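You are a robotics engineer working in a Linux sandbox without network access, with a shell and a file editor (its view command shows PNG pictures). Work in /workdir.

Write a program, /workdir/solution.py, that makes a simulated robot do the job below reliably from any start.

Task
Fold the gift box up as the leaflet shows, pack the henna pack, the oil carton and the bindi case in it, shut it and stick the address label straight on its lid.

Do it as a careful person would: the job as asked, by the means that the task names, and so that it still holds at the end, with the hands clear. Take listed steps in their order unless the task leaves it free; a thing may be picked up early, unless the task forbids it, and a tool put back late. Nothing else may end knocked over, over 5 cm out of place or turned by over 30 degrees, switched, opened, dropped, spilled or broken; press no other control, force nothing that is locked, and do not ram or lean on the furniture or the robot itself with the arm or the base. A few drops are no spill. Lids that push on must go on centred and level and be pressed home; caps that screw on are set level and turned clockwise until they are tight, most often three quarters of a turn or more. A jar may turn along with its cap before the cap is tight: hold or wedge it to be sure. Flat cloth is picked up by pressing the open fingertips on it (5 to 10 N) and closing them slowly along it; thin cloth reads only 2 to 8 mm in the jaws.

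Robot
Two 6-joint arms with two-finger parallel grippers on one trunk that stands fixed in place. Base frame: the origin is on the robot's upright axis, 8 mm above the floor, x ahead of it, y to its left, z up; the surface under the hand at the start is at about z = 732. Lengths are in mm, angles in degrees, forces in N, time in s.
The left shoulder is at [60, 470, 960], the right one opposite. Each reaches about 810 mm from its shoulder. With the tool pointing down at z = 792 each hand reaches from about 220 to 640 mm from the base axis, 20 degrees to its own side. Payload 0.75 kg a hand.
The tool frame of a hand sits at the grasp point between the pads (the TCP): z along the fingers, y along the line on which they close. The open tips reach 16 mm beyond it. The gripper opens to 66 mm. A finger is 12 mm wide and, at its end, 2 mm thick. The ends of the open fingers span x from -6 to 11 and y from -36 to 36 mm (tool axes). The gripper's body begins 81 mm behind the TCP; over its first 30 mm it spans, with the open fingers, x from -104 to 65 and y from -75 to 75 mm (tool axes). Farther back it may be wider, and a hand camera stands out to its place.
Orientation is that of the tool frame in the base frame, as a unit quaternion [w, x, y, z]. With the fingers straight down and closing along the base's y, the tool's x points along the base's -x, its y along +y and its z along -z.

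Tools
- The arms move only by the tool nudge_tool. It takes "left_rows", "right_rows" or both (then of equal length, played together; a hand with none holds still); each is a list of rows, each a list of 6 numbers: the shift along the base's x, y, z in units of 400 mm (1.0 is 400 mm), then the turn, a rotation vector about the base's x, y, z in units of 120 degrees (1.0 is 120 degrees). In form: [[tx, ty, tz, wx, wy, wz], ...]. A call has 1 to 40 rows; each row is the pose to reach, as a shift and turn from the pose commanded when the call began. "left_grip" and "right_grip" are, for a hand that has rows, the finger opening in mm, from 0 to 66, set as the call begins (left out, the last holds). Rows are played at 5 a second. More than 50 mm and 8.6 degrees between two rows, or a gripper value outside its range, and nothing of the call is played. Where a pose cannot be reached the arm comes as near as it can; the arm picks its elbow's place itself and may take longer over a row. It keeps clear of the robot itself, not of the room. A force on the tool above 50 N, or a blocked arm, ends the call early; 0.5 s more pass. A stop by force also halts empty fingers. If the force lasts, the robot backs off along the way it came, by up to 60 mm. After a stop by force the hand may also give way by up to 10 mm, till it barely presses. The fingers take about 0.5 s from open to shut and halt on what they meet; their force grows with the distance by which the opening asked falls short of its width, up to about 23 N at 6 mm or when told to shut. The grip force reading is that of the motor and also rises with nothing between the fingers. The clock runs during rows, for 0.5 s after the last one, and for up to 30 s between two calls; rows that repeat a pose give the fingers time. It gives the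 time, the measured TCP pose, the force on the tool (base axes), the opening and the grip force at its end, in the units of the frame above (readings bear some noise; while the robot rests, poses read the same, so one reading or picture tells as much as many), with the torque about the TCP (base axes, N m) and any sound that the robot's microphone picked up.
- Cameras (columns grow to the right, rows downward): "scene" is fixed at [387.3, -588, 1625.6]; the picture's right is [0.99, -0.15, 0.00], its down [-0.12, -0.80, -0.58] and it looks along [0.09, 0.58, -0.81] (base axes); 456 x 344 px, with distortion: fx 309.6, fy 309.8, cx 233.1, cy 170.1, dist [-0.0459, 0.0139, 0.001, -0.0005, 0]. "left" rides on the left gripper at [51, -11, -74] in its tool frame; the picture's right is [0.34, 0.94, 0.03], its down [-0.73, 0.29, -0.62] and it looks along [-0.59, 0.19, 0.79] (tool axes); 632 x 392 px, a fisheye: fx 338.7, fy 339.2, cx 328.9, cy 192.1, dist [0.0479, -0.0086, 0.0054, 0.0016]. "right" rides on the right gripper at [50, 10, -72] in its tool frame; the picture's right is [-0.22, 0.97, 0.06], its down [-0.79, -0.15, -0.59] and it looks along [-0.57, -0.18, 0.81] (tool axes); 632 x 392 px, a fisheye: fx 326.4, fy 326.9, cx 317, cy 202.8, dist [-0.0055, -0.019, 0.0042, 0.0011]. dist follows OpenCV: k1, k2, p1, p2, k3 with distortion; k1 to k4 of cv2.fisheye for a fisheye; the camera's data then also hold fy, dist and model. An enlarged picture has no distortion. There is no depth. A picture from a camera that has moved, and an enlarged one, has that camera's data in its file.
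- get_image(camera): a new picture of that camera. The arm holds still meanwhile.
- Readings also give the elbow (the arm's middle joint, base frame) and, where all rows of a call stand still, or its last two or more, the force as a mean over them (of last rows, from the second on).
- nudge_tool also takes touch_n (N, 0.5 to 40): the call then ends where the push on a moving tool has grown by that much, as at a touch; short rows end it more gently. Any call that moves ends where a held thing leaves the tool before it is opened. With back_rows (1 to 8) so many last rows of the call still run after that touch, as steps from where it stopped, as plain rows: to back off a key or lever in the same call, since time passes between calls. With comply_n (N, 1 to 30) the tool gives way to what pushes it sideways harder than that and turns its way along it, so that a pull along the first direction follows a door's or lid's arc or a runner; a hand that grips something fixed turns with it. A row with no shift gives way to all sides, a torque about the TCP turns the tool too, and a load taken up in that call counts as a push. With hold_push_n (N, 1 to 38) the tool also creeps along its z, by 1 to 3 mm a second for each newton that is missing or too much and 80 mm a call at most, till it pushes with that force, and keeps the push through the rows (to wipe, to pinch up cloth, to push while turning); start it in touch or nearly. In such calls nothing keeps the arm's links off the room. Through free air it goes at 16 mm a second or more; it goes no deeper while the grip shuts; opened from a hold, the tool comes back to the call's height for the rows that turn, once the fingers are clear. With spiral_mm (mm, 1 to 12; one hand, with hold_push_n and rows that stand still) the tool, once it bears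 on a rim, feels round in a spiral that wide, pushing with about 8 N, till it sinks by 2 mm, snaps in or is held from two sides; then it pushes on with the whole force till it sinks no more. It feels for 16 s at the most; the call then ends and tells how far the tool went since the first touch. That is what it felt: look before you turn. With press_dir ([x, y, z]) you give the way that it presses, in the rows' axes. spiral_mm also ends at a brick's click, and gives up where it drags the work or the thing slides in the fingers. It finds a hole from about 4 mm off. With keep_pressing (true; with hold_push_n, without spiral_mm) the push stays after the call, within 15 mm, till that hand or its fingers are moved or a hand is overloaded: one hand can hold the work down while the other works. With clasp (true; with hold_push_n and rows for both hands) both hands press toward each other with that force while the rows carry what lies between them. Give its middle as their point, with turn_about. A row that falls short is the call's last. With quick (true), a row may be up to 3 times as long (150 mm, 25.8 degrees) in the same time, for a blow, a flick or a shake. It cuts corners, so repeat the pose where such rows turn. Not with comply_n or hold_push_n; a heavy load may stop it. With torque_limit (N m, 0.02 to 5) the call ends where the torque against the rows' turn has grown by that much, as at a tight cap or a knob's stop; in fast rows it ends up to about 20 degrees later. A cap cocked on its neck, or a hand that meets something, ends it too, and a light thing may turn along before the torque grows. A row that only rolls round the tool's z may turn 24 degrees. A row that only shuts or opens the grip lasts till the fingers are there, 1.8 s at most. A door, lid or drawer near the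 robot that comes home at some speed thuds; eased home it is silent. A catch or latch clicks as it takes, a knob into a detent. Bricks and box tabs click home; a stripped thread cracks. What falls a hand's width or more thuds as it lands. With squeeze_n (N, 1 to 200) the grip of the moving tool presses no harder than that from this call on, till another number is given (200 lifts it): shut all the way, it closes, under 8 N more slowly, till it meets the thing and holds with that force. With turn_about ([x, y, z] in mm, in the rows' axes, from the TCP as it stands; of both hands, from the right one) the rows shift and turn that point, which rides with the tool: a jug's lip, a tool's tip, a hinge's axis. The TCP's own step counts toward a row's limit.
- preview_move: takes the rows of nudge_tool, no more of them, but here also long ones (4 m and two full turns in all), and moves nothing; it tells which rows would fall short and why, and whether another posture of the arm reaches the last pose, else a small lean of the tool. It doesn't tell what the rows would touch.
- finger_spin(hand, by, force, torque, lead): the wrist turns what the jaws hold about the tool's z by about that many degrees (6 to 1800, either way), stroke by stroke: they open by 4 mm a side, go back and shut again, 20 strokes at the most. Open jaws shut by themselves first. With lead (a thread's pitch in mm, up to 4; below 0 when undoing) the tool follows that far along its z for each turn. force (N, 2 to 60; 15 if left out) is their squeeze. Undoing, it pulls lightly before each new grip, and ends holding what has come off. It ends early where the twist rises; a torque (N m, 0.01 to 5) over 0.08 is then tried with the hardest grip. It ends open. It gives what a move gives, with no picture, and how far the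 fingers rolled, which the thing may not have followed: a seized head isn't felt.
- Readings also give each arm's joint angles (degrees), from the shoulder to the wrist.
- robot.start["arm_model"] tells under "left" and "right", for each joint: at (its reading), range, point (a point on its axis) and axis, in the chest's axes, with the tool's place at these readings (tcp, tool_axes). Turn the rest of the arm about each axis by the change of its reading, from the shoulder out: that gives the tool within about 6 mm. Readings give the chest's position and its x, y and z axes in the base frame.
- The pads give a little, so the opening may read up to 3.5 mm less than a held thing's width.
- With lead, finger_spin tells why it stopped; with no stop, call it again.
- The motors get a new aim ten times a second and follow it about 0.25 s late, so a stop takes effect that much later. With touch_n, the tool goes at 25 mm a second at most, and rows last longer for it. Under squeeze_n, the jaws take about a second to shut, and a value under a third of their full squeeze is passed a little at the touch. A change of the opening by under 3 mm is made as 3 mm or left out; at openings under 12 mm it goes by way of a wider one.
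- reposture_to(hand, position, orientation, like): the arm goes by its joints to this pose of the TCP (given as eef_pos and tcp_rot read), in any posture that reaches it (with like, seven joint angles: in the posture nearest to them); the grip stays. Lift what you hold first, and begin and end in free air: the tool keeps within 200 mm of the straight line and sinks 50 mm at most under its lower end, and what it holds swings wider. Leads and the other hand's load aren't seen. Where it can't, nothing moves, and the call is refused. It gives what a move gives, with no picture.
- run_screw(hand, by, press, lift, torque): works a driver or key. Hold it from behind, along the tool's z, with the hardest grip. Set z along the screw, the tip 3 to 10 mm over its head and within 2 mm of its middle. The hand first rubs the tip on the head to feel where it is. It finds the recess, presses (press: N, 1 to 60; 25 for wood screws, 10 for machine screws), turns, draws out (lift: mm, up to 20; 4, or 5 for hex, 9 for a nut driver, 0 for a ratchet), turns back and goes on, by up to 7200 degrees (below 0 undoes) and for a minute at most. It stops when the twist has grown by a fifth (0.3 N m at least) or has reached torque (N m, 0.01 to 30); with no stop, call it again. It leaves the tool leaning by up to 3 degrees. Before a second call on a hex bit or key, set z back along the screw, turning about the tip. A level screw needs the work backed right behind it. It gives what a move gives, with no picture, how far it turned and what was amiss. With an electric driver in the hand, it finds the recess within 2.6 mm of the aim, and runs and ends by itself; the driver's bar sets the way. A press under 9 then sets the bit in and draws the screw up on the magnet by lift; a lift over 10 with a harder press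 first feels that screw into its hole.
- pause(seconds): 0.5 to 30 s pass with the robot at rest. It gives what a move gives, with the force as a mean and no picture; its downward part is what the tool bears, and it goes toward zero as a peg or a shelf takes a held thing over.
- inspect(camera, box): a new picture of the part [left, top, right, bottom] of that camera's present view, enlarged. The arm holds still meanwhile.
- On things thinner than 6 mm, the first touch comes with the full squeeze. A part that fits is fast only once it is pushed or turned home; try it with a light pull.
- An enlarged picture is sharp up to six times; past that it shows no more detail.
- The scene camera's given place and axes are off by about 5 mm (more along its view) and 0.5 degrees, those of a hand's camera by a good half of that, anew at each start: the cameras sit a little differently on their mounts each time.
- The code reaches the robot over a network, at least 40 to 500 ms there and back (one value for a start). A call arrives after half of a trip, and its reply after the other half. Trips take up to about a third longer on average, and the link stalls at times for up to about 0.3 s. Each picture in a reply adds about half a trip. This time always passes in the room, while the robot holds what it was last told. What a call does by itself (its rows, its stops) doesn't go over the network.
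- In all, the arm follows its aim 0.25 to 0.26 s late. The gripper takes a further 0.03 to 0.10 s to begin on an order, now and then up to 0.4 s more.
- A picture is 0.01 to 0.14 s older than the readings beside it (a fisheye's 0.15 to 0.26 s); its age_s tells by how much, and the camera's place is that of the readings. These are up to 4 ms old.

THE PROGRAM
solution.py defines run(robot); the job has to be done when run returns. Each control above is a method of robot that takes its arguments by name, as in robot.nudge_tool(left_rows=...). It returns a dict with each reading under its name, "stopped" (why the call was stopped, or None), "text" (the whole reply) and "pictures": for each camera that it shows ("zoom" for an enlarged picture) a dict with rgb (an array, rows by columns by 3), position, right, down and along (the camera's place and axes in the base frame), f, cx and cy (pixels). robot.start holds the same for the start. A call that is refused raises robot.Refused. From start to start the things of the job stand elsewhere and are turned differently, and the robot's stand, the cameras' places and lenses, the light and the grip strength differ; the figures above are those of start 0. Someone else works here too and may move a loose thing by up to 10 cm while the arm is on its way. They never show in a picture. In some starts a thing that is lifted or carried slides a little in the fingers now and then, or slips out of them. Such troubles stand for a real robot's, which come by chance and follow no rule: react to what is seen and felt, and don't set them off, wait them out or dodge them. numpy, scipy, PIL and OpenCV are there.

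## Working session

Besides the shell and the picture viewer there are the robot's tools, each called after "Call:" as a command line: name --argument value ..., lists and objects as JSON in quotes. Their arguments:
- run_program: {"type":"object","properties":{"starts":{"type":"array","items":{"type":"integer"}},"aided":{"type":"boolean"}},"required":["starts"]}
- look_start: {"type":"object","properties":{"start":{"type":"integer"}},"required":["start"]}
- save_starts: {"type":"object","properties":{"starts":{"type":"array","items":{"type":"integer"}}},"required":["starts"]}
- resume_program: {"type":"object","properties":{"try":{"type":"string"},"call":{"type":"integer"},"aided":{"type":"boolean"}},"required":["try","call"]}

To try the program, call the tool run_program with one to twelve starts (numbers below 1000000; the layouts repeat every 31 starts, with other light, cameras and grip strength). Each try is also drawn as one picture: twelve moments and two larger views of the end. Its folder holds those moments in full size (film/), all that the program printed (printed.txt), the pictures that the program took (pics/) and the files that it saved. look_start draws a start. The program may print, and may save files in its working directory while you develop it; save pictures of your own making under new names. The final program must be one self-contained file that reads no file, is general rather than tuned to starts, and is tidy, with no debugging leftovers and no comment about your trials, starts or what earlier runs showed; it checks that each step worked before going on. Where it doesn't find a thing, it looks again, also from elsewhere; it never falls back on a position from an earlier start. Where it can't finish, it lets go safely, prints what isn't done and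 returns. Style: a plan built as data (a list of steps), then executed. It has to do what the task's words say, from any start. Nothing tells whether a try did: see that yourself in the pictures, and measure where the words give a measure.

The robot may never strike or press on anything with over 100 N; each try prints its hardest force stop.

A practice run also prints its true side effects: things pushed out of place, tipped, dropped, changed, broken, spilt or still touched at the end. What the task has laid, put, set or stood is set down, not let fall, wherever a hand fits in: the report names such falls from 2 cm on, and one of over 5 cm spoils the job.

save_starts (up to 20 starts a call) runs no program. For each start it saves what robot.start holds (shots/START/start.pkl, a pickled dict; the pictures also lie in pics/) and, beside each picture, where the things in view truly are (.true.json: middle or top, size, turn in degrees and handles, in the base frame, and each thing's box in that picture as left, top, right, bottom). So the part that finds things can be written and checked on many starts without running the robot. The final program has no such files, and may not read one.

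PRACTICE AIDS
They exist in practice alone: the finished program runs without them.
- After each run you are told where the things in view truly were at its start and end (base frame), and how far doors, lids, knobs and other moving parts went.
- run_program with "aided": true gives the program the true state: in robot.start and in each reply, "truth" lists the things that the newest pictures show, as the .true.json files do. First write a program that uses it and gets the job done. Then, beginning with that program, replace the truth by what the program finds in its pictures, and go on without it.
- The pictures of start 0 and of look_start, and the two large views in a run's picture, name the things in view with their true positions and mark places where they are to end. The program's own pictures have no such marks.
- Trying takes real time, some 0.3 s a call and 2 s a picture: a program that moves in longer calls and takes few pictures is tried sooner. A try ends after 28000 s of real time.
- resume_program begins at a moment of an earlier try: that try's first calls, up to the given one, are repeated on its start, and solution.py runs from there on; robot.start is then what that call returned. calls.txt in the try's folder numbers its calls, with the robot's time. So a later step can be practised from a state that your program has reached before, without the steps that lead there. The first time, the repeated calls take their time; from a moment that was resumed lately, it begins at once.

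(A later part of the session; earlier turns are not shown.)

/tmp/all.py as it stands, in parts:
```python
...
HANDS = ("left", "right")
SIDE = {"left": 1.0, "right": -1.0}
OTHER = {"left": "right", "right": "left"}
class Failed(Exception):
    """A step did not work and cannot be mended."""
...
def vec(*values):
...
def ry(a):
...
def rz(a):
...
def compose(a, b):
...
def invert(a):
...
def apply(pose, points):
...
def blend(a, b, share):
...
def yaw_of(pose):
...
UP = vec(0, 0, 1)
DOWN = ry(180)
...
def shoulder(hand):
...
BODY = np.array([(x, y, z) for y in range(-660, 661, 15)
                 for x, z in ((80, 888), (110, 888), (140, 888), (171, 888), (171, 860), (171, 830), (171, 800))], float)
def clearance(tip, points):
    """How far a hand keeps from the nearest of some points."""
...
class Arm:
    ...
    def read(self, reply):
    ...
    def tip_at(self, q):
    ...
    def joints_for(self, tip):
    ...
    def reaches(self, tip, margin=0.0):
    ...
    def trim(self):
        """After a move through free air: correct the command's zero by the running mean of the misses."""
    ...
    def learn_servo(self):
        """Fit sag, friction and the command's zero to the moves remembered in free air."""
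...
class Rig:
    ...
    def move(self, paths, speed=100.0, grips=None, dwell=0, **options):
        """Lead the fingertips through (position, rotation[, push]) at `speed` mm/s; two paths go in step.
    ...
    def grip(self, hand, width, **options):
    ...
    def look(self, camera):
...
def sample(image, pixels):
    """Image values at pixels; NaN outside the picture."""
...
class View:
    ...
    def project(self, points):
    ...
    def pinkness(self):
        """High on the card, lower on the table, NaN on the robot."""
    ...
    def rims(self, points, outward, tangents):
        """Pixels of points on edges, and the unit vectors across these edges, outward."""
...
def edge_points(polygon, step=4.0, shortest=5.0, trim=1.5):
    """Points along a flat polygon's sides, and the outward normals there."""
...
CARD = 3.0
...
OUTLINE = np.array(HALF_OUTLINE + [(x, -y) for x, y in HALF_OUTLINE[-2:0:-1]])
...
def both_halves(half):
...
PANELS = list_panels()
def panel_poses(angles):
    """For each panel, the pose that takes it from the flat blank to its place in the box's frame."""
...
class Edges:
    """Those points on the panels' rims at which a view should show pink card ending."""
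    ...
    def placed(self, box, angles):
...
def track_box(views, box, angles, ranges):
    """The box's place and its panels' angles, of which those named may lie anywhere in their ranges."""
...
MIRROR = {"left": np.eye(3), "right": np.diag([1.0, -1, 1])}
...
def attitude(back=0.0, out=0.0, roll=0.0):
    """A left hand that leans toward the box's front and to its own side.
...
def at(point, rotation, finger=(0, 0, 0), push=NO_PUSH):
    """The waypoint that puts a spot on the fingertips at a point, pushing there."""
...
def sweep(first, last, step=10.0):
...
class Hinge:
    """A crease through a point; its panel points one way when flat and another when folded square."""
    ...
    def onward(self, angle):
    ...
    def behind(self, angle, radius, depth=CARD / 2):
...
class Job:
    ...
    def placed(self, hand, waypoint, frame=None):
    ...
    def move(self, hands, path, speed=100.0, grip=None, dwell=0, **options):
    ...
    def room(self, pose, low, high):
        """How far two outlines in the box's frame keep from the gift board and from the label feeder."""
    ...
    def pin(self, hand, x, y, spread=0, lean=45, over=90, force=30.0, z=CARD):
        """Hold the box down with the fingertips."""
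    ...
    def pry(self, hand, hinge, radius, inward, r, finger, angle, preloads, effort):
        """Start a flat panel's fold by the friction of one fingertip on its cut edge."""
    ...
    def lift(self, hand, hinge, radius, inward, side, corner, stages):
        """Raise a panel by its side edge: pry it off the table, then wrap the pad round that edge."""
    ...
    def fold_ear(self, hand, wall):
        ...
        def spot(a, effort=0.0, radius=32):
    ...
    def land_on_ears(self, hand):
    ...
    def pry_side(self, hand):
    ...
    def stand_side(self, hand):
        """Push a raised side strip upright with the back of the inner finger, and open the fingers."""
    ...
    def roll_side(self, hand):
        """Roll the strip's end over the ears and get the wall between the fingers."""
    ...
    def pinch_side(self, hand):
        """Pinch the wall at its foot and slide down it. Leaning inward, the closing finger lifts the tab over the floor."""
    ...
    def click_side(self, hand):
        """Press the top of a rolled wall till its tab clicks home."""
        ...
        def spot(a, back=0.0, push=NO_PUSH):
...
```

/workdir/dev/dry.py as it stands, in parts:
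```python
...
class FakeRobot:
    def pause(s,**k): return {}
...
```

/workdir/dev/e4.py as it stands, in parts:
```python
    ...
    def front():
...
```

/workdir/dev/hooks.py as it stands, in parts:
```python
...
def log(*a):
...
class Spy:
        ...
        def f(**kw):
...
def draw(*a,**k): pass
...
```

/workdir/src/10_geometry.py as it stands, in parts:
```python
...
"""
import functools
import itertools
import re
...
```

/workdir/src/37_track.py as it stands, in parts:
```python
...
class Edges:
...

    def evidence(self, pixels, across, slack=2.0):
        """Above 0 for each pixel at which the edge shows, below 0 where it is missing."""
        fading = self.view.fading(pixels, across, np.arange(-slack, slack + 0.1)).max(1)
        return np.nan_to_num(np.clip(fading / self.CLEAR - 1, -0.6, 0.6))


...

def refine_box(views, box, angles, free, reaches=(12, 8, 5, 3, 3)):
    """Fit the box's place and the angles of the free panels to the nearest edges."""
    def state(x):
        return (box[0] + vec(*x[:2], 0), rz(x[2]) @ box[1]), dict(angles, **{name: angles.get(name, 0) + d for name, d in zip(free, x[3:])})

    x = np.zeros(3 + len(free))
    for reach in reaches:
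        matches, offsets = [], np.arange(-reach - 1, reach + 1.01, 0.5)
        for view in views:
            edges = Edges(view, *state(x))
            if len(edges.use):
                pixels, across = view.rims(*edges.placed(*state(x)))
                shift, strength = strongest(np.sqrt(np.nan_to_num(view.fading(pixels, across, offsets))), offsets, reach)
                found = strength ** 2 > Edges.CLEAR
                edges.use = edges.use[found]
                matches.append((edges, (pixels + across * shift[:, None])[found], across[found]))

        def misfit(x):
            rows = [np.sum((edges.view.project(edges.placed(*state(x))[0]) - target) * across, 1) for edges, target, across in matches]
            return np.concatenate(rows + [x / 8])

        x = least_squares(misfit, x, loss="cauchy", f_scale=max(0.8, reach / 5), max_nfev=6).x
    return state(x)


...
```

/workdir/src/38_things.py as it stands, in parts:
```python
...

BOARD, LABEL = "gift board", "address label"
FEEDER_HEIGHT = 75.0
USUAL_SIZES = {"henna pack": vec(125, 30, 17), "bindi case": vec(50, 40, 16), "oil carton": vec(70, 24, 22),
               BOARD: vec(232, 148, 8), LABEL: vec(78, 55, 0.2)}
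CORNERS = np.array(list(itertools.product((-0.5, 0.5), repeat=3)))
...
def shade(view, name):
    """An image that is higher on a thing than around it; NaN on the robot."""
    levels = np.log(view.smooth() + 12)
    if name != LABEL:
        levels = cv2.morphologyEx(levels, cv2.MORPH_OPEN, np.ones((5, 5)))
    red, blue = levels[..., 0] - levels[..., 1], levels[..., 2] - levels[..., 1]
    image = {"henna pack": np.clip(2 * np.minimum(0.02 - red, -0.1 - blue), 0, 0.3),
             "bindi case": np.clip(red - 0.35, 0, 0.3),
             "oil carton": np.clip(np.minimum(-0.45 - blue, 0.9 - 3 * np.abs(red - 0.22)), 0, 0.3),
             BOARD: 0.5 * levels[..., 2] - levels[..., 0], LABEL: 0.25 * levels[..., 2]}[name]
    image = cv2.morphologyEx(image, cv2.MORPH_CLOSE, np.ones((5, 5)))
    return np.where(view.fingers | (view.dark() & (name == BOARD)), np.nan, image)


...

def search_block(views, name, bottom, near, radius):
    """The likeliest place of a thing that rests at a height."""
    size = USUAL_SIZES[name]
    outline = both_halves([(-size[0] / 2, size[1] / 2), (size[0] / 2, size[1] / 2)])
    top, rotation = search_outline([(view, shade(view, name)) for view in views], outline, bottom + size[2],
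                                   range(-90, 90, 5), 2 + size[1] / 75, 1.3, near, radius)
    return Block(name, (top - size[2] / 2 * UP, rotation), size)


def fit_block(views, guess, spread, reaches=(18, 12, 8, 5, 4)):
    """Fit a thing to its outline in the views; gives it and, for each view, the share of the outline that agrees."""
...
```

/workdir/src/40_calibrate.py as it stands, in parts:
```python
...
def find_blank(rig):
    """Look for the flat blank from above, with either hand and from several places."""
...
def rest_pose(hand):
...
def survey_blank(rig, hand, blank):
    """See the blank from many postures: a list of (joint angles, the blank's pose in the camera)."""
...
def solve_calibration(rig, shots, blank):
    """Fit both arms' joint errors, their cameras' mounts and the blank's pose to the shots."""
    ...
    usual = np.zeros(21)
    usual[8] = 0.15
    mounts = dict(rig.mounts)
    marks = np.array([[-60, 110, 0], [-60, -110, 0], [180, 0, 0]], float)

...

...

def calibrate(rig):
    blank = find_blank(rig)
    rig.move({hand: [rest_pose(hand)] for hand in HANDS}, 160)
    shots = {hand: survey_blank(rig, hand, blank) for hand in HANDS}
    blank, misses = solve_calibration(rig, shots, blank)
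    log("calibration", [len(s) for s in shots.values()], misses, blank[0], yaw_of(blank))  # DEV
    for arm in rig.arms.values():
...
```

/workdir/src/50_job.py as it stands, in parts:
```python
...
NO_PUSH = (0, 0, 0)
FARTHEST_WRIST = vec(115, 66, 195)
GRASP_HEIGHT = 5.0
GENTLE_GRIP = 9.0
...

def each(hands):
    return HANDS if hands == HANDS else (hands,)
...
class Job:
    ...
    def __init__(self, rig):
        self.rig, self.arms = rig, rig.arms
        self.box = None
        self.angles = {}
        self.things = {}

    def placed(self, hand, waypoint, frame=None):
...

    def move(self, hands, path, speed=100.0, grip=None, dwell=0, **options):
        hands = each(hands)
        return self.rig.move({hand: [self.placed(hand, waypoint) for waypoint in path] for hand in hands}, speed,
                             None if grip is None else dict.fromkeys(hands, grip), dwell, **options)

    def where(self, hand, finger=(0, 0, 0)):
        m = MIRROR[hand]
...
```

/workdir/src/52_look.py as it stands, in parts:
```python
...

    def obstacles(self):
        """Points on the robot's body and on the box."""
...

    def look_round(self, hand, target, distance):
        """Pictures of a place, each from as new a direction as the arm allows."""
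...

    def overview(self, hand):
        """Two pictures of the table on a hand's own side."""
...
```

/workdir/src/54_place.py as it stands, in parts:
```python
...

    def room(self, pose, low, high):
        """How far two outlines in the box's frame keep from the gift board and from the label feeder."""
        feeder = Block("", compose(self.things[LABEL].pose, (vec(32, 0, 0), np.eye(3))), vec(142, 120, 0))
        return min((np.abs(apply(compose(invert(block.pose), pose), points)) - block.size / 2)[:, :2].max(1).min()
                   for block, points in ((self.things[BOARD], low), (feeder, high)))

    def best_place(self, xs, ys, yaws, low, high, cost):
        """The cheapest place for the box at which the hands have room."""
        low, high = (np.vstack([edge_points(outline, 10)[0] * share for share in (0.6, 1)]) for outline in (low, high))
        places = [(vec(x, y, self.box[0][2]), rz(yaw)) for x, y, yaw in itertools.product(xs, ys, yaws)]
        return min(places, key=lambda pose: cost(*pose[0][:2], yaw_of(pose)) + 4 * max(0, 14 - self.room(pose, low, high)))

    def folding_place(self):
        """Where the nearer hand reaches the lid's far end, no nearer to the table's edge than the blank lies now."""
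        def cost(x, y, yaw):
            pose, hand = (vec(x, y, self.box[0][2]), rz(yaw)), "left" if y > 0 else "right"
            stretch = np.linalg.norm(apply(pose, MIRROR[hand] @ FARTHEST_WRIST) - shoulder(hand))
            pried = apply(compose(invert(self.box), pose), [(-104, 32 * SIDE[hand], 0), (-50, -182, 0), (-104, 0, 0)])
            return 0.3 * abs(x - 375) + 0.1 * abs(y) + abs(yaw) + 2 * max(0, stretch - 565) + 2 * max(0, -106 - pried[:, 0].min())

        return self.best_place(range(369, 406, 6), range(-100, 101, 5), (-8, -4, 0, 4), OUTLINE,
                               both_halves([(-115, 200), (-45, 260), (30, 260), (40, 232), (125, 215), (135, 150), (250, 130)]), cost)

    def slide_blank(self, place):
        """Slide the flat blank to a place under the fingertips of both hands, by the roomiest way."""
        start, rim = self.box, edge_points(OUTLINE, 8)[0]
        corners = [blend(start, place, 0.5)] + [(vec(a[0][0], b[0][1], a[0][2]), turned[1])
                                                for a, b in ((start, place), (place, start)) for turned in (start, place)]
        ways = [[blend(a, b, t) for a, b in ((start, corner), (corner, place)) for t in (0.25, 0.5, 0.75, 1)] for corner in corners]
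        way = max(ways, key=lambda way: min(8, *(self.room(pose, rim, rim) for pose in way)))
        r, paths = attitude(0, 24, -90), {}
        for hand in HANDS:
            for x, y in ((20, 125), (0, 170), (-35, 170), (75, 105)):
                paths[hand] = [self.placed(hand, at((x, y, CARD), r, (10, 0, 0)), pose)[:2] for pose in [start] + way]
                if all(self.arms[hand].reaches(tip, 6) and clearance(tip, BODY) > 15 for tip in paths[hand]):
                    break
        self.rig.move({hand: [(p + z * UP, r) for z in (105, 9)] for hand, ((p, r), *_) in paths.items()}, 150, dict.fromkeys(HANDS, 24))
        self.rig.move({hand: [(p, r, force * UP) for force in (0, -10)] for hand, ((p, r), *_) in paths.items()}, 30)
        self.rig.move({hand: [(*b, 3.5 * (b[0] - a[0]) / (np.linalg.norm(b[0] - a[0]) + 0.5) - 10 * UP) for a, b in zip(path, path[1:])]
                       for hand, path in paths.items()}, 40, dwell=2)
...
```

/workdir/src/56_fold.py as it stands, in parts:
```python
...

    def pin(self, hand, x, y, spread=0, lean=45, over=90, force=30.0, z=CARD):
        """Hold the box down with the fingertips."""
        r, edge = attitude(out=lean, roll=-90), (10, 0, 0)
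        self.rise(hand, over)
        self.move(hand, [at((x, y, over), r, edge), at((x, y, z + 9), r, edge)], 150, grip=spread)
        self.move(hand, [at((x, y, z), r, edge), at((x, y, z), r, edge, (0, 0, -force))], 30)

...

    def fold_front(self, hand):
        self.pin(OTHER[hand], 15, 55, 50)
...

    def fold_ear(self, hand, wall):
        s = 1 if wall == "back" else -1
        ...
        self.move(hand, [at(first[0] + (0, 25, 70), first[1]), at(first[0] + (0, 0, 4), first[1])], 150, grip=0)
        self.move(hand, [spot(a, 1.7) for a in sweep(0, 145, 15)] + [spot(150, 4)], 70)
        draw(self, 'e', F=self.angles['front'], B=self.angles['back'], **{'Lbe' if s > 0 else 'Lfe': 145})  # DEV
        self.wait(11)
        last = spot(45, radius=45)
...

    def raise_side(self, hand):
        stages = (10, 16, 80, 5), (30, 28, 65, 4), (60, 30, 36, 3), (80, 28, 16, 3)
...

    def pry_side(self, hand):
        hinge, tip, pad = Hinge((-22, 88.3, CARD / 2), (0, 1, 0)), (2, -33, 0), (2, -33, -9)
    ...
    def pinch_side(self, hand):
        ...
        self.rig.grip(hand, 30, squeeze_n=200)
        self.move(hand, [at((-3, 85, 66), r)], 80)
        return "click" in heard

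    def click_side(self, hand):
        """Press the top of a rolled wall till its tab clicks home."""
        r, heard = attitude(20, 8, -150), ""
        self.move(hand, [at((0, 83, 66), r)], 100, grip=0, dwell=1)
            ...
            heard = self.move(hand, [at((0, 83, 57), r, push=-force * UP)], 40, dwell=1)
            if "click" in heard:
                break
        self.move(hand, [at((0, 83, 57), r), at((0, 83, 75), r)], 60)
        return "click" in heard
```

```bash
cd /workdir; cp -r src /tmp/src_before_plan; python3 - <<'E'
def sub(path,*pairs):
    s=open(path).read()
    for a,b in pairs:
        assert s.count(a)==1,(path,a,s.count(a))
        s=s.replace(a,b)
    open(path,'w').write(s)
open('dev/sub.py','w').write('''def sub(path,*pairs):
    path=path if '/' in path else __import__('glob').glob('/workdir/src/'+path+'*')[0]
    s=open(path).read()
    for a,b in pairs:
        assert s.count(a)==1,(path,a,s.count(a))
        s=s.replace(a,b)
    open(path,'w').write(s)
def between(path,a,b,new):
    path=path if '/' in path else __import__('glob').glob('/workdir/src/'+path+'*')[0]
    s=open(path).read(); i=s.index(a); j=s.index(b,i+1) if b else len(s)
    open(path,'w').write(s[:i]+new+s[j:])
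''')
exec(open('dev/sub.py').read())
sub('10',("import functools\n","import collections\nimport functools\n"))
between('37','    def evidence','def refine_box','''    def evidence(self, box, angles):
        """For each point: up to 1 where its edge shows, down to -1 where it is missing, 0 where the robot hides it."""
        if not len(self.use):
            return np.zeros(0)
        fading = self.view.fading(*self.view.rims(*self.placed(box, angles)), np.arange(-2.0, 3)).max(1)
        return np.nan_to_num(np.clip((fading / self.CLEAR - 1) / 0.6, -1, 1))


def agreement(views, box, angles):
    return np.concatenate([Edges(view, box, angles).evidence(box, angles) for view in views])


def search_box(views, box, angles):
    """Rough place of a box that has been pushed aside."""
    shifts = np.array(list(itertools.product(range(-120, 121, 6), range(-120, 121, 6), (0,))))
    images, found = [view.pinkness() for view in views], []
    for turn in range(-30, 31, 5):
        turned, scores = (box[0], rz(turn) @ box[1]), np.zeros(len(shifts))
        for view, image in zip(views, images):
            points, outward, _ = Edges(view, turned, angles).placed(turned, angles)
            inner, outer = (sample(image, view.project((points + d * outward)[::2] + shifts[:, None])) for d in (-5, 5))
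            scores += np.nan_to_num(np.clip(inner - outer, -0.1, 0.1)).sum(1)
        found.append((scores.max(), scores.argmax(), turn))
    _, best, turn = max(found)
    return box[0] + shifts[best], rz(turn) @ box[1]


''')
sub('38',("BOARD: vec(232, 148, 8)","BOARD: vec(226, 145, 8)"),
 ('''BOARD, LABEL = "gift board", "address label"
FEEDER_HEIGHT = 75.0
USUAL_SIZES = {"henna pack": vec(125, 30, 17), "bindi case": vec(50, 40, 16), "oil carton": vec(70, 24, 22),
               BOARD''','''HENNA, OIL, BINDI, BOARD, LABEL = "henna pack", "oil carton", "bindi case", "gift board", "address label"
FEEDER_HEIGHT, BOARD_RIM = 75.0, 7.0
USUAL_SIZES = {HENNA: vec(124, 29, 17), OIL: vec(69, 23, 22), BINDI: vec(48, 39, 16), BOARD'''),
 ('{"henna pack": np','{HENNA: np'),('"bindi case": np','BINDI: np'),('"oil carton": np','OIL: np'))
open('src/38_things.py','a').write('''

def match_block(views, name, table, near):
    """A thing near a place, if two views bear it out. A gift may also lie off its board, or on its side."""
    size, board = USUAL_SIZES[name], USUAL_SIZES[BOARD][2]
    ways = {BOARD: [(size, 0)], LABEL: [(size, FEEDER_HEIGHT)]}.get(name, itertools.product((size, size[[0, 2, 1]]), (board, 0)))
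    spread = (8, 8, 2, 0.01, 0.01, 8, 0.5, 0.5, 0.01) if name == LABEL else (6, 6, 0.01, 0.01, 0.01, 8, *(size * (0.05, 0.04, 0.02)))
    found = []
    for rank, (size, bottom) in enumerate(ways):
        block, shares = fit_block(views, search_block(views, name, size, table + bottom, near, 110), spread)
        found.append((np.sort(shares)[-2:].mean() - 0.08 * rank, block))
    share, block = max(found, key=lambda entry: entry[0])
    log('  match', name, np.array([f[0] for f in found]), block.pose[0], block.size)  # DEV
    return block if share > 0.55 else None
''')
sub('38',('''def search_block(views, name, bottom, near, radius):
    """The likeliest place of a thing that rests at a height."""
    size = USUAL_SIZES[name]
''','''def search_block(views, name, size, bottom, near, radius):
    """The likeliest place of a thing that rests at a height."""
'''))
sub('20',('''                       for hand in HANDS}

    def spread''','''                       for hand in HANDS}
        self.given_mounts = dict(self.mounts)

    def spread'''))
sub('40',("    mounts = dict(rig.mounts)\n","    mounts = rig.given_mounts\n"))
between('40','def calibrate',None,'')
s=open('src/40_calibrate.py').read().rstrip('\n')+'\n\n'; open('src/40_calibrate.py','w').write('\n'+s)

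sub('50',('''FARTHEST_WRIST = vec(115, 66, 195)
''',''),('''        self.box = None
        self.angles = {}
        self.things = {}
''','''        self.box = self.first_place = None
        self.angles = dict.fromkeys(PANELS, 0.0)
        self.things = {}
        self.clicked = set()

    @property
    def near(self):
        return nearer_hand(self.box)
'''),('''def each(hands):''','''def nearer_hand(pose):
    return "left" if pose[0][1] > 0 else "right"


def each(hands):'''),
('''grip=None, dwell=0, **options):
        hands = each(hands)
        return self.rig.move({hand: [self.placed(hand, waypoint) for''','''grip=None, dwell=0, frame=None, **options):
        hands = each(hands)
        return self.rig.move({hand: [self.placed(hand, waypoint, frame) for'''))
between('50','    def where',None,'''    def unplaced(self, hand, pose, frame=None):
        m, (position, rotation) = MIRROR[hand], compose(invert(frame or self.box), pose)
        return m @ position, m @ rotation @ m

    def where(self, hand, finger=(0, 0, 0)):
        return apply(self.unplaced(hand, self.arms[hand].tip), finger)

    def wait(self, seconds):
        self.rig.robot.pause(seconds=seconds)

    def rise(self, hand, height):
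        position, rotation = self.unplaced(hand, self.arms[hand].goal)
        if position[2] < height:
            self.move(hand, [at(position, rotation), at((*position[:2], height), rotation)], 120)

    def stand_by(self, hands, roll=-90):
        for hand in each(hands):
            self.rise(hand, 75)
        self.move(hands, [at((-15, 175, 125), attitude(10, 20, roll))], 150, dwell=1)
        for hand in each(hands):
            self.arms[hand].trim()

    def obstacles(self):
        """Points on the robot's body and on the box."""
        poses = panel_poses(self.angles).values()
        return np.vstack([BODY] + [apply(compose(self.box, pose), points[::2]) for pose, (points, _) in zip(poses, Edges.RIMS)])

    def travel(self, hand, target, height, grip=None):
        """Go by the joints from above where the hand is to above a pose, over whatever is in the way."""
        arm, top, obstacles, path = self.arms[hand], self.box[0][2] + height, self.obstacles(), []
        ends = [arm.joints_for((vec(*position[:2], max(position[2], top)), rotation)) for position, rotation in (arm.goal, target[:2])]
        for q in np.linspace(*ends, int(np.abs(ends[1] - ends[0]).max() / 12) + 2):
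            position, rotation = arm.tip_at(q)
            position[2] = max(position[2], top)
            while clearance((position, rotation), obstacles) < 10:
                position[2] += 10
            path.append((position, rotation))
        self.rig.move({hand: path}, 160, None if grip is None else {hand: grip})

    def rest(self, hands):
        for hand in each(hands):
            self.travel(hand, rest_pose(hand), 110)

    def draw_back(self):
        """Let go, and take each hand out of the work along its fingers."""
        for hand, arm in self.arms.items():
            position, rotation = arm.tip
            for distance, grips in ((3, None), (4, {hand: min(66, arm.width + 20)}), (45, None)):
                pose = position - distance * rotation[:, 2], rotation
                if arm.reaches(pose):
                    self.rig.move({hand: [pose]}, 60, grips, 1, squeeze_n=200)
''')

s=open('src/52_look.py').read(); i=s.index('    def obstacles'); j=s.index('    def look_round'); k=s.index('    def overview')
open('src/52_look.py','w').write(s[:i]+'''    def calibrate(self):
        """Learn both arms' errors and the table's height from pictures of the flat blank."""
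        rig = self.rig
        blank = find_blank(rig)
        rig.move({hand: [rest_pose(hand)] for hand in HANDS}, 160)
        shots = {hand: survey_blank(rig, hand, blank) for hand in HANDS}
        if min(map(len, shots.values())) < 7:
            raise Failed("too few pictures show the flat box")
        blank, misses = solve_calibration(rig, shots, blank)
        log("calibration", [len(s) for s in shots.values()], misses.round(1), blank[0], yaw_of(blank))  # DEV
        if np.sum(misses > 1.8) > 3:
            raise Failed("the pictures of the flat box disagree")
        for arm in self.arms.values():
            arm.learn_servo()
        self.box = self.first_place = blank

'''+s[j:k]+'''    def overview(self, hand, y):
        """Two pictures of the table on a hand's own side."""
        self.rest(hand)
        views = []
        for x, lean in ((250, 22), (380, 8)):
            self.rig.move({hand: [(vec(x, y * SIDE[hand], 1030), rz(-20 * SIDE[hand]) @ ry(lean) @ DOWN)]}, 160, {hand: 66}, 1)
            views.append(self.rig.look(hand))
        return views

    def likely_places(self, hand, name):
        """Where a thing was last seen, then where pictures from above suggest it."""
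        if name in self.things:
            yield self.things.pop(name).pose[0]
        bottom = self.box[0][2] + {BOARD: 0, LABEL: FEEDER_HEIGHT}.get(name, USUAL_SIZES[BOARD][2])
        for y in (340, 220, 430):
            views = self.overview(hand, y)
            yield search_block(views, name, USUAL_SIZES[name], bottom, (430, (y - 40) * SIDE[hand]), 280).pose[0]

    def find(self, name):
        hand = "right" if name == LABEL else "left"
        for place in self.likely_places(hand, name):
            views = []
            for view in itertools.islice(self.look_round(hand, place, 300 if name == BOARD else 210), 3):
                views.append(view)
                block = len(views) > 1 and match_block(views, name, self.box[0][2], place)
                if block:
                    self.things[name] = block
                    return block
        raise Failed(f"the {name} is nowhere to be seen")

    def survey(self, expected):
        """Learn the box's place and its panels' angles from both sides and from the front."""
        ranges = {name: (0, 110) if name in expected else (angle - 10, angle + 10) for name, angle in self.angles.items()
                  if name in expected or (name in ("front", "back", "lid") and self.angles["back"] > 30)}
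        angles = dict(self.angles, **expected)
        self.stand_by(HANDS)
        self.rig.move({hand: [arm.goal] for hand, arm in self.arms.items()}, grips=dict.fromkeys(HANDS, 66), dwell=2)
        views = [self.rig.look(hand) for hand in HANDS]
        for hand in (self.near, OTHER[self.near]):
            self.move(hand, [at((-50, 45, 150), attitude(18, 5, -25))], 150, dwell=1)
            views.append(self.rig.look(hand))
            self.stand_by(hand)
            box, seen = track_box(views, self.box if len(views) == 3 else search_box(views, self.box, angles), angles, ranges)
            evidence = agreement(views, box, seen)
            log('  survey', len(views), '%.0f of %d' % (evidence.sum(), np.count_nonzero(evidence)))  # DEV
            if evidence.sum() > 0.35 * np.count_nonzero(evidence):
                self.box, self.angles = box, seen
                return
        raise Failed("the box does not look as it should")

    def stands(self, expected, slack):
        """Whether panels are seen at the angles expected."""
        self.survey(expected)
        return all(abs(self.angles[name] - angle) <= slack for name, angle in expected.items())
''')
E
cat > src/45_needs.py <<'E'

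# ---------------------------------------------------------------- what each stage asks of the box's place

# In the box's frame: the outlines that must clear the gift board and the taller label feeder, the points that must lie
# on the table, and the farthest place of a wrist (of the nearer hand, if none is named). Then the box's x and y ranges.
Needs = collections.namedtuple("Needs", "low high footing hand wrist xs ys")
FLOOR = both_halves([(-46, 82), (46, 82)])
AROUND_WALLS = both_halves([(-100, 150), (60, 150)])
FOR_FOLDING = Needs(OUTLINE, both_halves([(-115, 200), (-45, 260), (30, 260), (40, 232), (125, 215), (135, 150), (250, 130)]),
                    [(-104, 20), (-104, -20), (-50, -182)], None, (115, 66, 195), (369, 380), (-100, 100))
FOR_LEFT_WALL = Needs([(-46, -82), (46, -82), (46, 195), (0, 226), (-50, 226)], AROUND_WALLS,
                      FLOOR + [(-30, 205)], "right", (-55, 85, 280), (365, 390), (-100, -3))
FOR_PACKING = Needs(FLOOR, AROUND_WALLS, FLOOR, "left", (-57, -25, 300), (362, 385), (-60, 40))
FOR_SHUTTING = Needs(FLOOR, AROUND_WALLS, FLOOR, None, (0, 90, 280), (366, 385), (-70, 45))

E
python3 - <<'E'
exec(open('/workdir/dev/sub.py').read())
between('54','    def room','    def slide_blank','''    def room(self, pose, low, high):
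        """How far two sets of points in the box's frame keep from the gift board and from the label feeder."""
        board, feeder = self.things[BOARD], compose(self.things[LABEL].pose, (vec(32, 0, 0), np.eye(3)))
        return min((np.abs(apply(compose(invert(other), pose), points)) - half)[:, :2].max(1).min()
                   for other, half, points in ((board.pose, board.size / 2 + BOARD_RIM, low), (feeder, vec(71, 60, 0), high)))

    def better_place(self, needs):
        """A clearly better place for the box than its present one, or None."""
        low, high = (np.vstack([edge_points(outline, 10)[0] * share for share in (0.6, 1)]) for outline in (needs.low, needs.high))
        footing = [(x, y, 0) for x, y in needs.footing]

        def cost(pose):
            (x, y, _), yaw, hand = pose[0], yaw_of(pose), needs.hand or nearer_hand(pose)
            stretch = np.linalg.norm(apply(pose, MIRROR[hand] @ needs.wrist) - shoulder(hand))
            overhang = OUTLINE[:, 0].min() - apply(compose(invert(self.first_place), pose), footing)[:, 0].min()
            faults = ((needs.xs[0] - x, 1.5), (x - needs.xs[1], 0.4), (needs.ys[0] - y, 1.5), (y - needs.ys[1], 1.5), (abs(y), 0.05),
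                      (abs(yaw), 0.5), (abs(yaw + 2) - 6, 3), (stretch - 565, 1.5), (overhang - 2, 2), (14 - self.room(pose, low, high), 3))
            return sum(weight * max(0, fault) for fault, weight in faults)

        best = min(((vec(x, y, self.box[0][2]), rz(yaw)) for x in range(339, 406, 6) for y in range(-100, 101, 5) for yaw in (-12, -8, -4, 0, 4)),
                   key=lambda pose: cost(pose) + 0.1 * abs(pose[0][0] - 375))
        log('  place', best[0], round(yaw_of(best)), 'cost %.0f now %.0f' % (cost(best), cost(self.box)))  # DEV
        return best if cost(best) + 16 < cost(self.box) else None

    def make_room(self, needs):
        place = self.better_place(needs)
        if place:
            (self.drag_box if self.clicked else self.slide_blank)(place)
            self.survey({})

    def drag_box(self, place):
        """Draw the box to a place by a finished side wall."""
        hand = nearer_hand(blend(self.box, place, 0.5)) if "left" in self.clicked else "right"
        waypoint = self.take_wall(hand, 28)
        self.move(hand, [waypoint], 50, dwell=1, frame=place)
        self.box = place
        self.free_wall(hand)

''')
between('56','    def fold_front','    def fold_ear','''    def raise_front(self):
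        hand = self.near
        self.pin(OTHER[hand], 15, 55, 50)
        hinge, r, finger = Hinge((-51.6, 32, CARD / 2), (-1, 0, 0)), attitude(back=7, roll=-90), (2, -33, 0)
        self.pry(hand, hinge, 52.1, (1, 0, 0), r, finger, 72, (11, 4), 3.8)
        self.move(hand, [at(hinge.behind(54, 54), r, finger), at(hinge.behind(47, 66), r, finger)], 60)

    def crease_front(self):
        """Bend the front wall well past upright and hold it there, so that it springs back to about square."""
        hand, hinge, finger = self.near, Hinge((-51.6, 32, CARD / 2), (-1, 0, 0)), (8, -33, 0)
        self.pin(OTHER[hand], 45, 70, 66)
        r = attitude(14, 5, -90)
        self.move(hand, [at((-105, 32, 90), attitude(7, 5, -90), finger), at(hinge.behind(30, 70), r, finger)], 150, grip=66)
        path = [at(hinge.behind(a, 44), attitude(max(0, 14 - a / 8), min(22, 5 + a / 4), -90), finger, min(4.5, a / 15) * hinge.onward(a))
                for a in sweep(15, 140)]
        self.move(hand, [at(hinge.behind(10, 62), r, finger)] + path, 60)
        self.wait(10)
        r = attitude(0, 22, -90)
        self.move(hand, [at(hinge.behind(a, 46), r, finger, max(0, a - 100) / 10 * hinge.onward(a)) for a in sweep(125, 60)]
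                  + [at((-80, 45, 80), r, finger)], 80)

    def raise_back(self):
        hand = self.near
        self.pin(OTHER[hand], -9, 70, 26, 52, force=34)
        stages = (7, 14, 113, 5), (30, 25, 90, 4), (60, 42, 58, 3), (75, 58, 46, 2), (90, 75, 36, 2), (118, 80, 34, 1.5)
        self.lift(hand, Hinge((51.6, 72, CARD / 2), (1, 0, 0)), 163, (0, -1, 0), 1, 10, stages)
        self.wait(8)
        hinge, r = Hinge((51.6, 58, CARD / 2), (1, 0, 0)), attitude(0, 32, -90)
        self.move(hand, [at(hinge.behind(a, 156), r, (10, 33, 0)) for a in sweep(110, 48)]
                  + [at(hinge.behind(48, 156) + (0, 100, 0), r, (10, 33, 0))], 120)

    def crease_back(self):
        hand, hinge, r = self.near, Hinge((51.6, 58, CARD / 2), (1, 0, 0)), attitude(0, 32, -90)
        self.pin(OTHER[hand], -8, 152, 26, 30)
        finger, first = (10, 25, 0), self.angles["back"] - 14
        self.move(hand, [at(hinge.behind(first, 156) + (0, y, 0), r, finger) for y in (110, 0)], 150, grip=50)
        self.move(hand, [at(hinge.behind(a, 156), r, finger, 1.3 * hinge.onward(a)) for a in sweep(first, 147)], 90)
        self.wait(10)
        self.move(hand, [at(hinge.behind(a, 156), r, finger) for a in sweep(135, 72)] + [at((75, 130, 200), r)], 120)

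    def fold_ears(self, hand):
        self.pin(OTHER[hand], -12, 55, 30)
        for wall in ("back", "front"):
            if self.angles[f"{hand} {wall} ear"] < 80:
                self.fold_ear(hand, wall)

''')
sub('56',("[spot(150, 4)]","[spot(149, 3)]"),
("        draw(self, 'e', F=self.angles['front'], B=self.angles['back'], **{'Lbe' if s > 0 else 'Lfe': 145})  # DEV\n",""),
('''    def pin(self, hand, x, y, spread=0, lean=45, over=90, force=30.0, z=CARD):''','''    def pin(self, hand, x, y, spread, lean=45, force=30.0):'''),
('''        self.rise(hand, over)
        self.move(hand, [at((x, y, over), r, edge), at((x, y, z + 9), r, edge)], 150, grip=spread)
        self.move(hand, [at((x, y, z), r, edge), at((x, y, z), r, edge, (0, 0, -force))], 30)''','''        self.move(hand, [at((x, y, z), r, edge) for z in (90, CARD + 9)], 150, grip=spread)
        self.move(hand, [at((x, y, CARD), r, edge, down * UP) for down in (0, -force)], 30)'''))
between('56','    def raise_side','    def pry_side','''    def land_on_ears(self):
        """Lay the flanks of the left hand's open fingers on the two left ears."""
        r, flank = attitude(0, 72, -90), (14.3, 0, -32)
        self.move("left", [at((-15, 115, 90), r, flank), at((0, 93, 65), r, flank)], 120, grip=40)
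        self.move("left", [at((2, 91, 63), r, flank)], grip=62, dwell=2)
        self.move("left", [at((2, 90, 53), r, flank), at((2, 90, 51), r, flank, -18 * UP)], 25)

    def draw_ears(self, last):
        """Draw the front and back walls upright by closing the fingers that lie on their ears."""
        r, flank = attitude(0, 72, -90), (14.3, 0, -32)
        for width in sweep(62, last, 11)[1:]:
            self.move("left", [at((2, 89, 49), r, flank, -18 * UP)], 25, grip=width, dwell=1)

    def square_walls(self):
        self.land_on_ears()
        self.draw_ears(35)
        self.wait(3)

    def raise_right_side(self):
        self.pin("left", -14, 42, 30, 27)
        stages = (10, 16, 80, 5), (30, 28, 65, 4), (60, 30, 36, 3), (85, 28, 12, 3)
        self.lift("right", Hinge((-44, 88.3, CARD / 2), (0, 1, 0)), 94, (1, 0, 0), -1, 2, stages)
        self.wait(6)
        self.move("right", [at((-56, 135, 80), attitude(12, 0, -120), (0, -33, 0)), at((-35, 140, 130), attitude(8, 0, -120))], 120)

    def roll_right_side(self):
        self.land_on_ears()
        if self.rolled("right"):
            self.draw_ears(50)
            self.click_side("right")
        else:
            self.stand_side("right")
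            self.draw_ears(41)
            self.roll_side("right")
            self.pinch_side("right")

    def raise_left_side(self):
        self.hold_wall("right")
        self.pry_side("left")
        self.free_wall("right")

    def roll_left_side(self):
        if self.rolled("left"):
            self.click_side("left")
        else:
            self.hold_wall("right")
            self.stand_side("left")
            self.roll_side("left")
            self.free_wall("right")
            self.stand_by("right")
            self.pinch_side("left")

    def rolled(self, side):
        return self.angles[side + " outer"] > 80 and self.angles[side + " top"] > 60

    def side_locked(self, side):
        """Whether a side wall was heard to click and is seen to stand."""
        square = {f"{side} {name}": 90 for name in ("outer", "top", "inner")}
        if side not in self.clicked:
            self.survey(square)
            return False
        self.angles.update(square, **{f"{side} {wall} ear": 90 for wall in ("front", "back")}, front=89, back=89)
        return self.stands({side + " outer": 90}, 8)

    def take_wall(self, hand, height):
        r = attitude(14, 0, -180)
        self.stand_by(hand, -180)
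        self.move(hand, [at((-3, 85, 72), r)], 120, grip=26)
        self.move(hand, [at((-3, 85, height), r)], 80)
        self.rig.grip(hand, 0)
        return at((-3, 85, height), r)

    def hold_wall(self, hand):
        """Hold the box down by a finished side wall."""
        position, r, _ = self.take_wall(hand, 12)
        self.move(hand, [at(position - 4 * UP, r, push=down * UP) for down in (0, -22)], 30)

    def free_wall(self, hand):
        self.rig.move({hand: [(*self.arms[hand].tip, -5 * UP)]})
        self.rig.grip(hand, 26)
        self.rise(hand, 75)

''')
sub('56',('''        self.move(hand, [at((-3, 85, 66), r)], 80)
        return "click" in heard
''','''        self.move(hand, [at((-3, 85, 66), r)], 80)
        if "click" in heard:
            self.clicked.add(hand)
'''),('''            if "click" in heard:
                break
        self.move(hand, [at((0, 83, 57), r), at((0, 83, 75), r)], 60)
        return "click" in heard
''','''            if "click" in heard:
                self.clicked.add(hand)
                break
        self.move(hand, [at((0, 83, 57), r), at((0, 83, 75), r)], 60)
'''),('''r, heard = attitude(20, 8, -150), ""''','''r = attitude(20, 8, -150)'''))
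E
grep -h -i "click" runs/0[345]*/log.txt | cut -c1-200 | head
```

```text
#171 R [-0 -84 57] e[-2.9 -0.3 -1 ] F[-4 -3 10] w0 | Rbe=90 Rt=81 Ri=98 ['heard: click']
#240 L [-3 85 6] e[-0.9 0.4 -1.6] F[1 -2 27] w9 | box[378,-38,745] t0 Lt=86 Li=95 ['heard: click']
```

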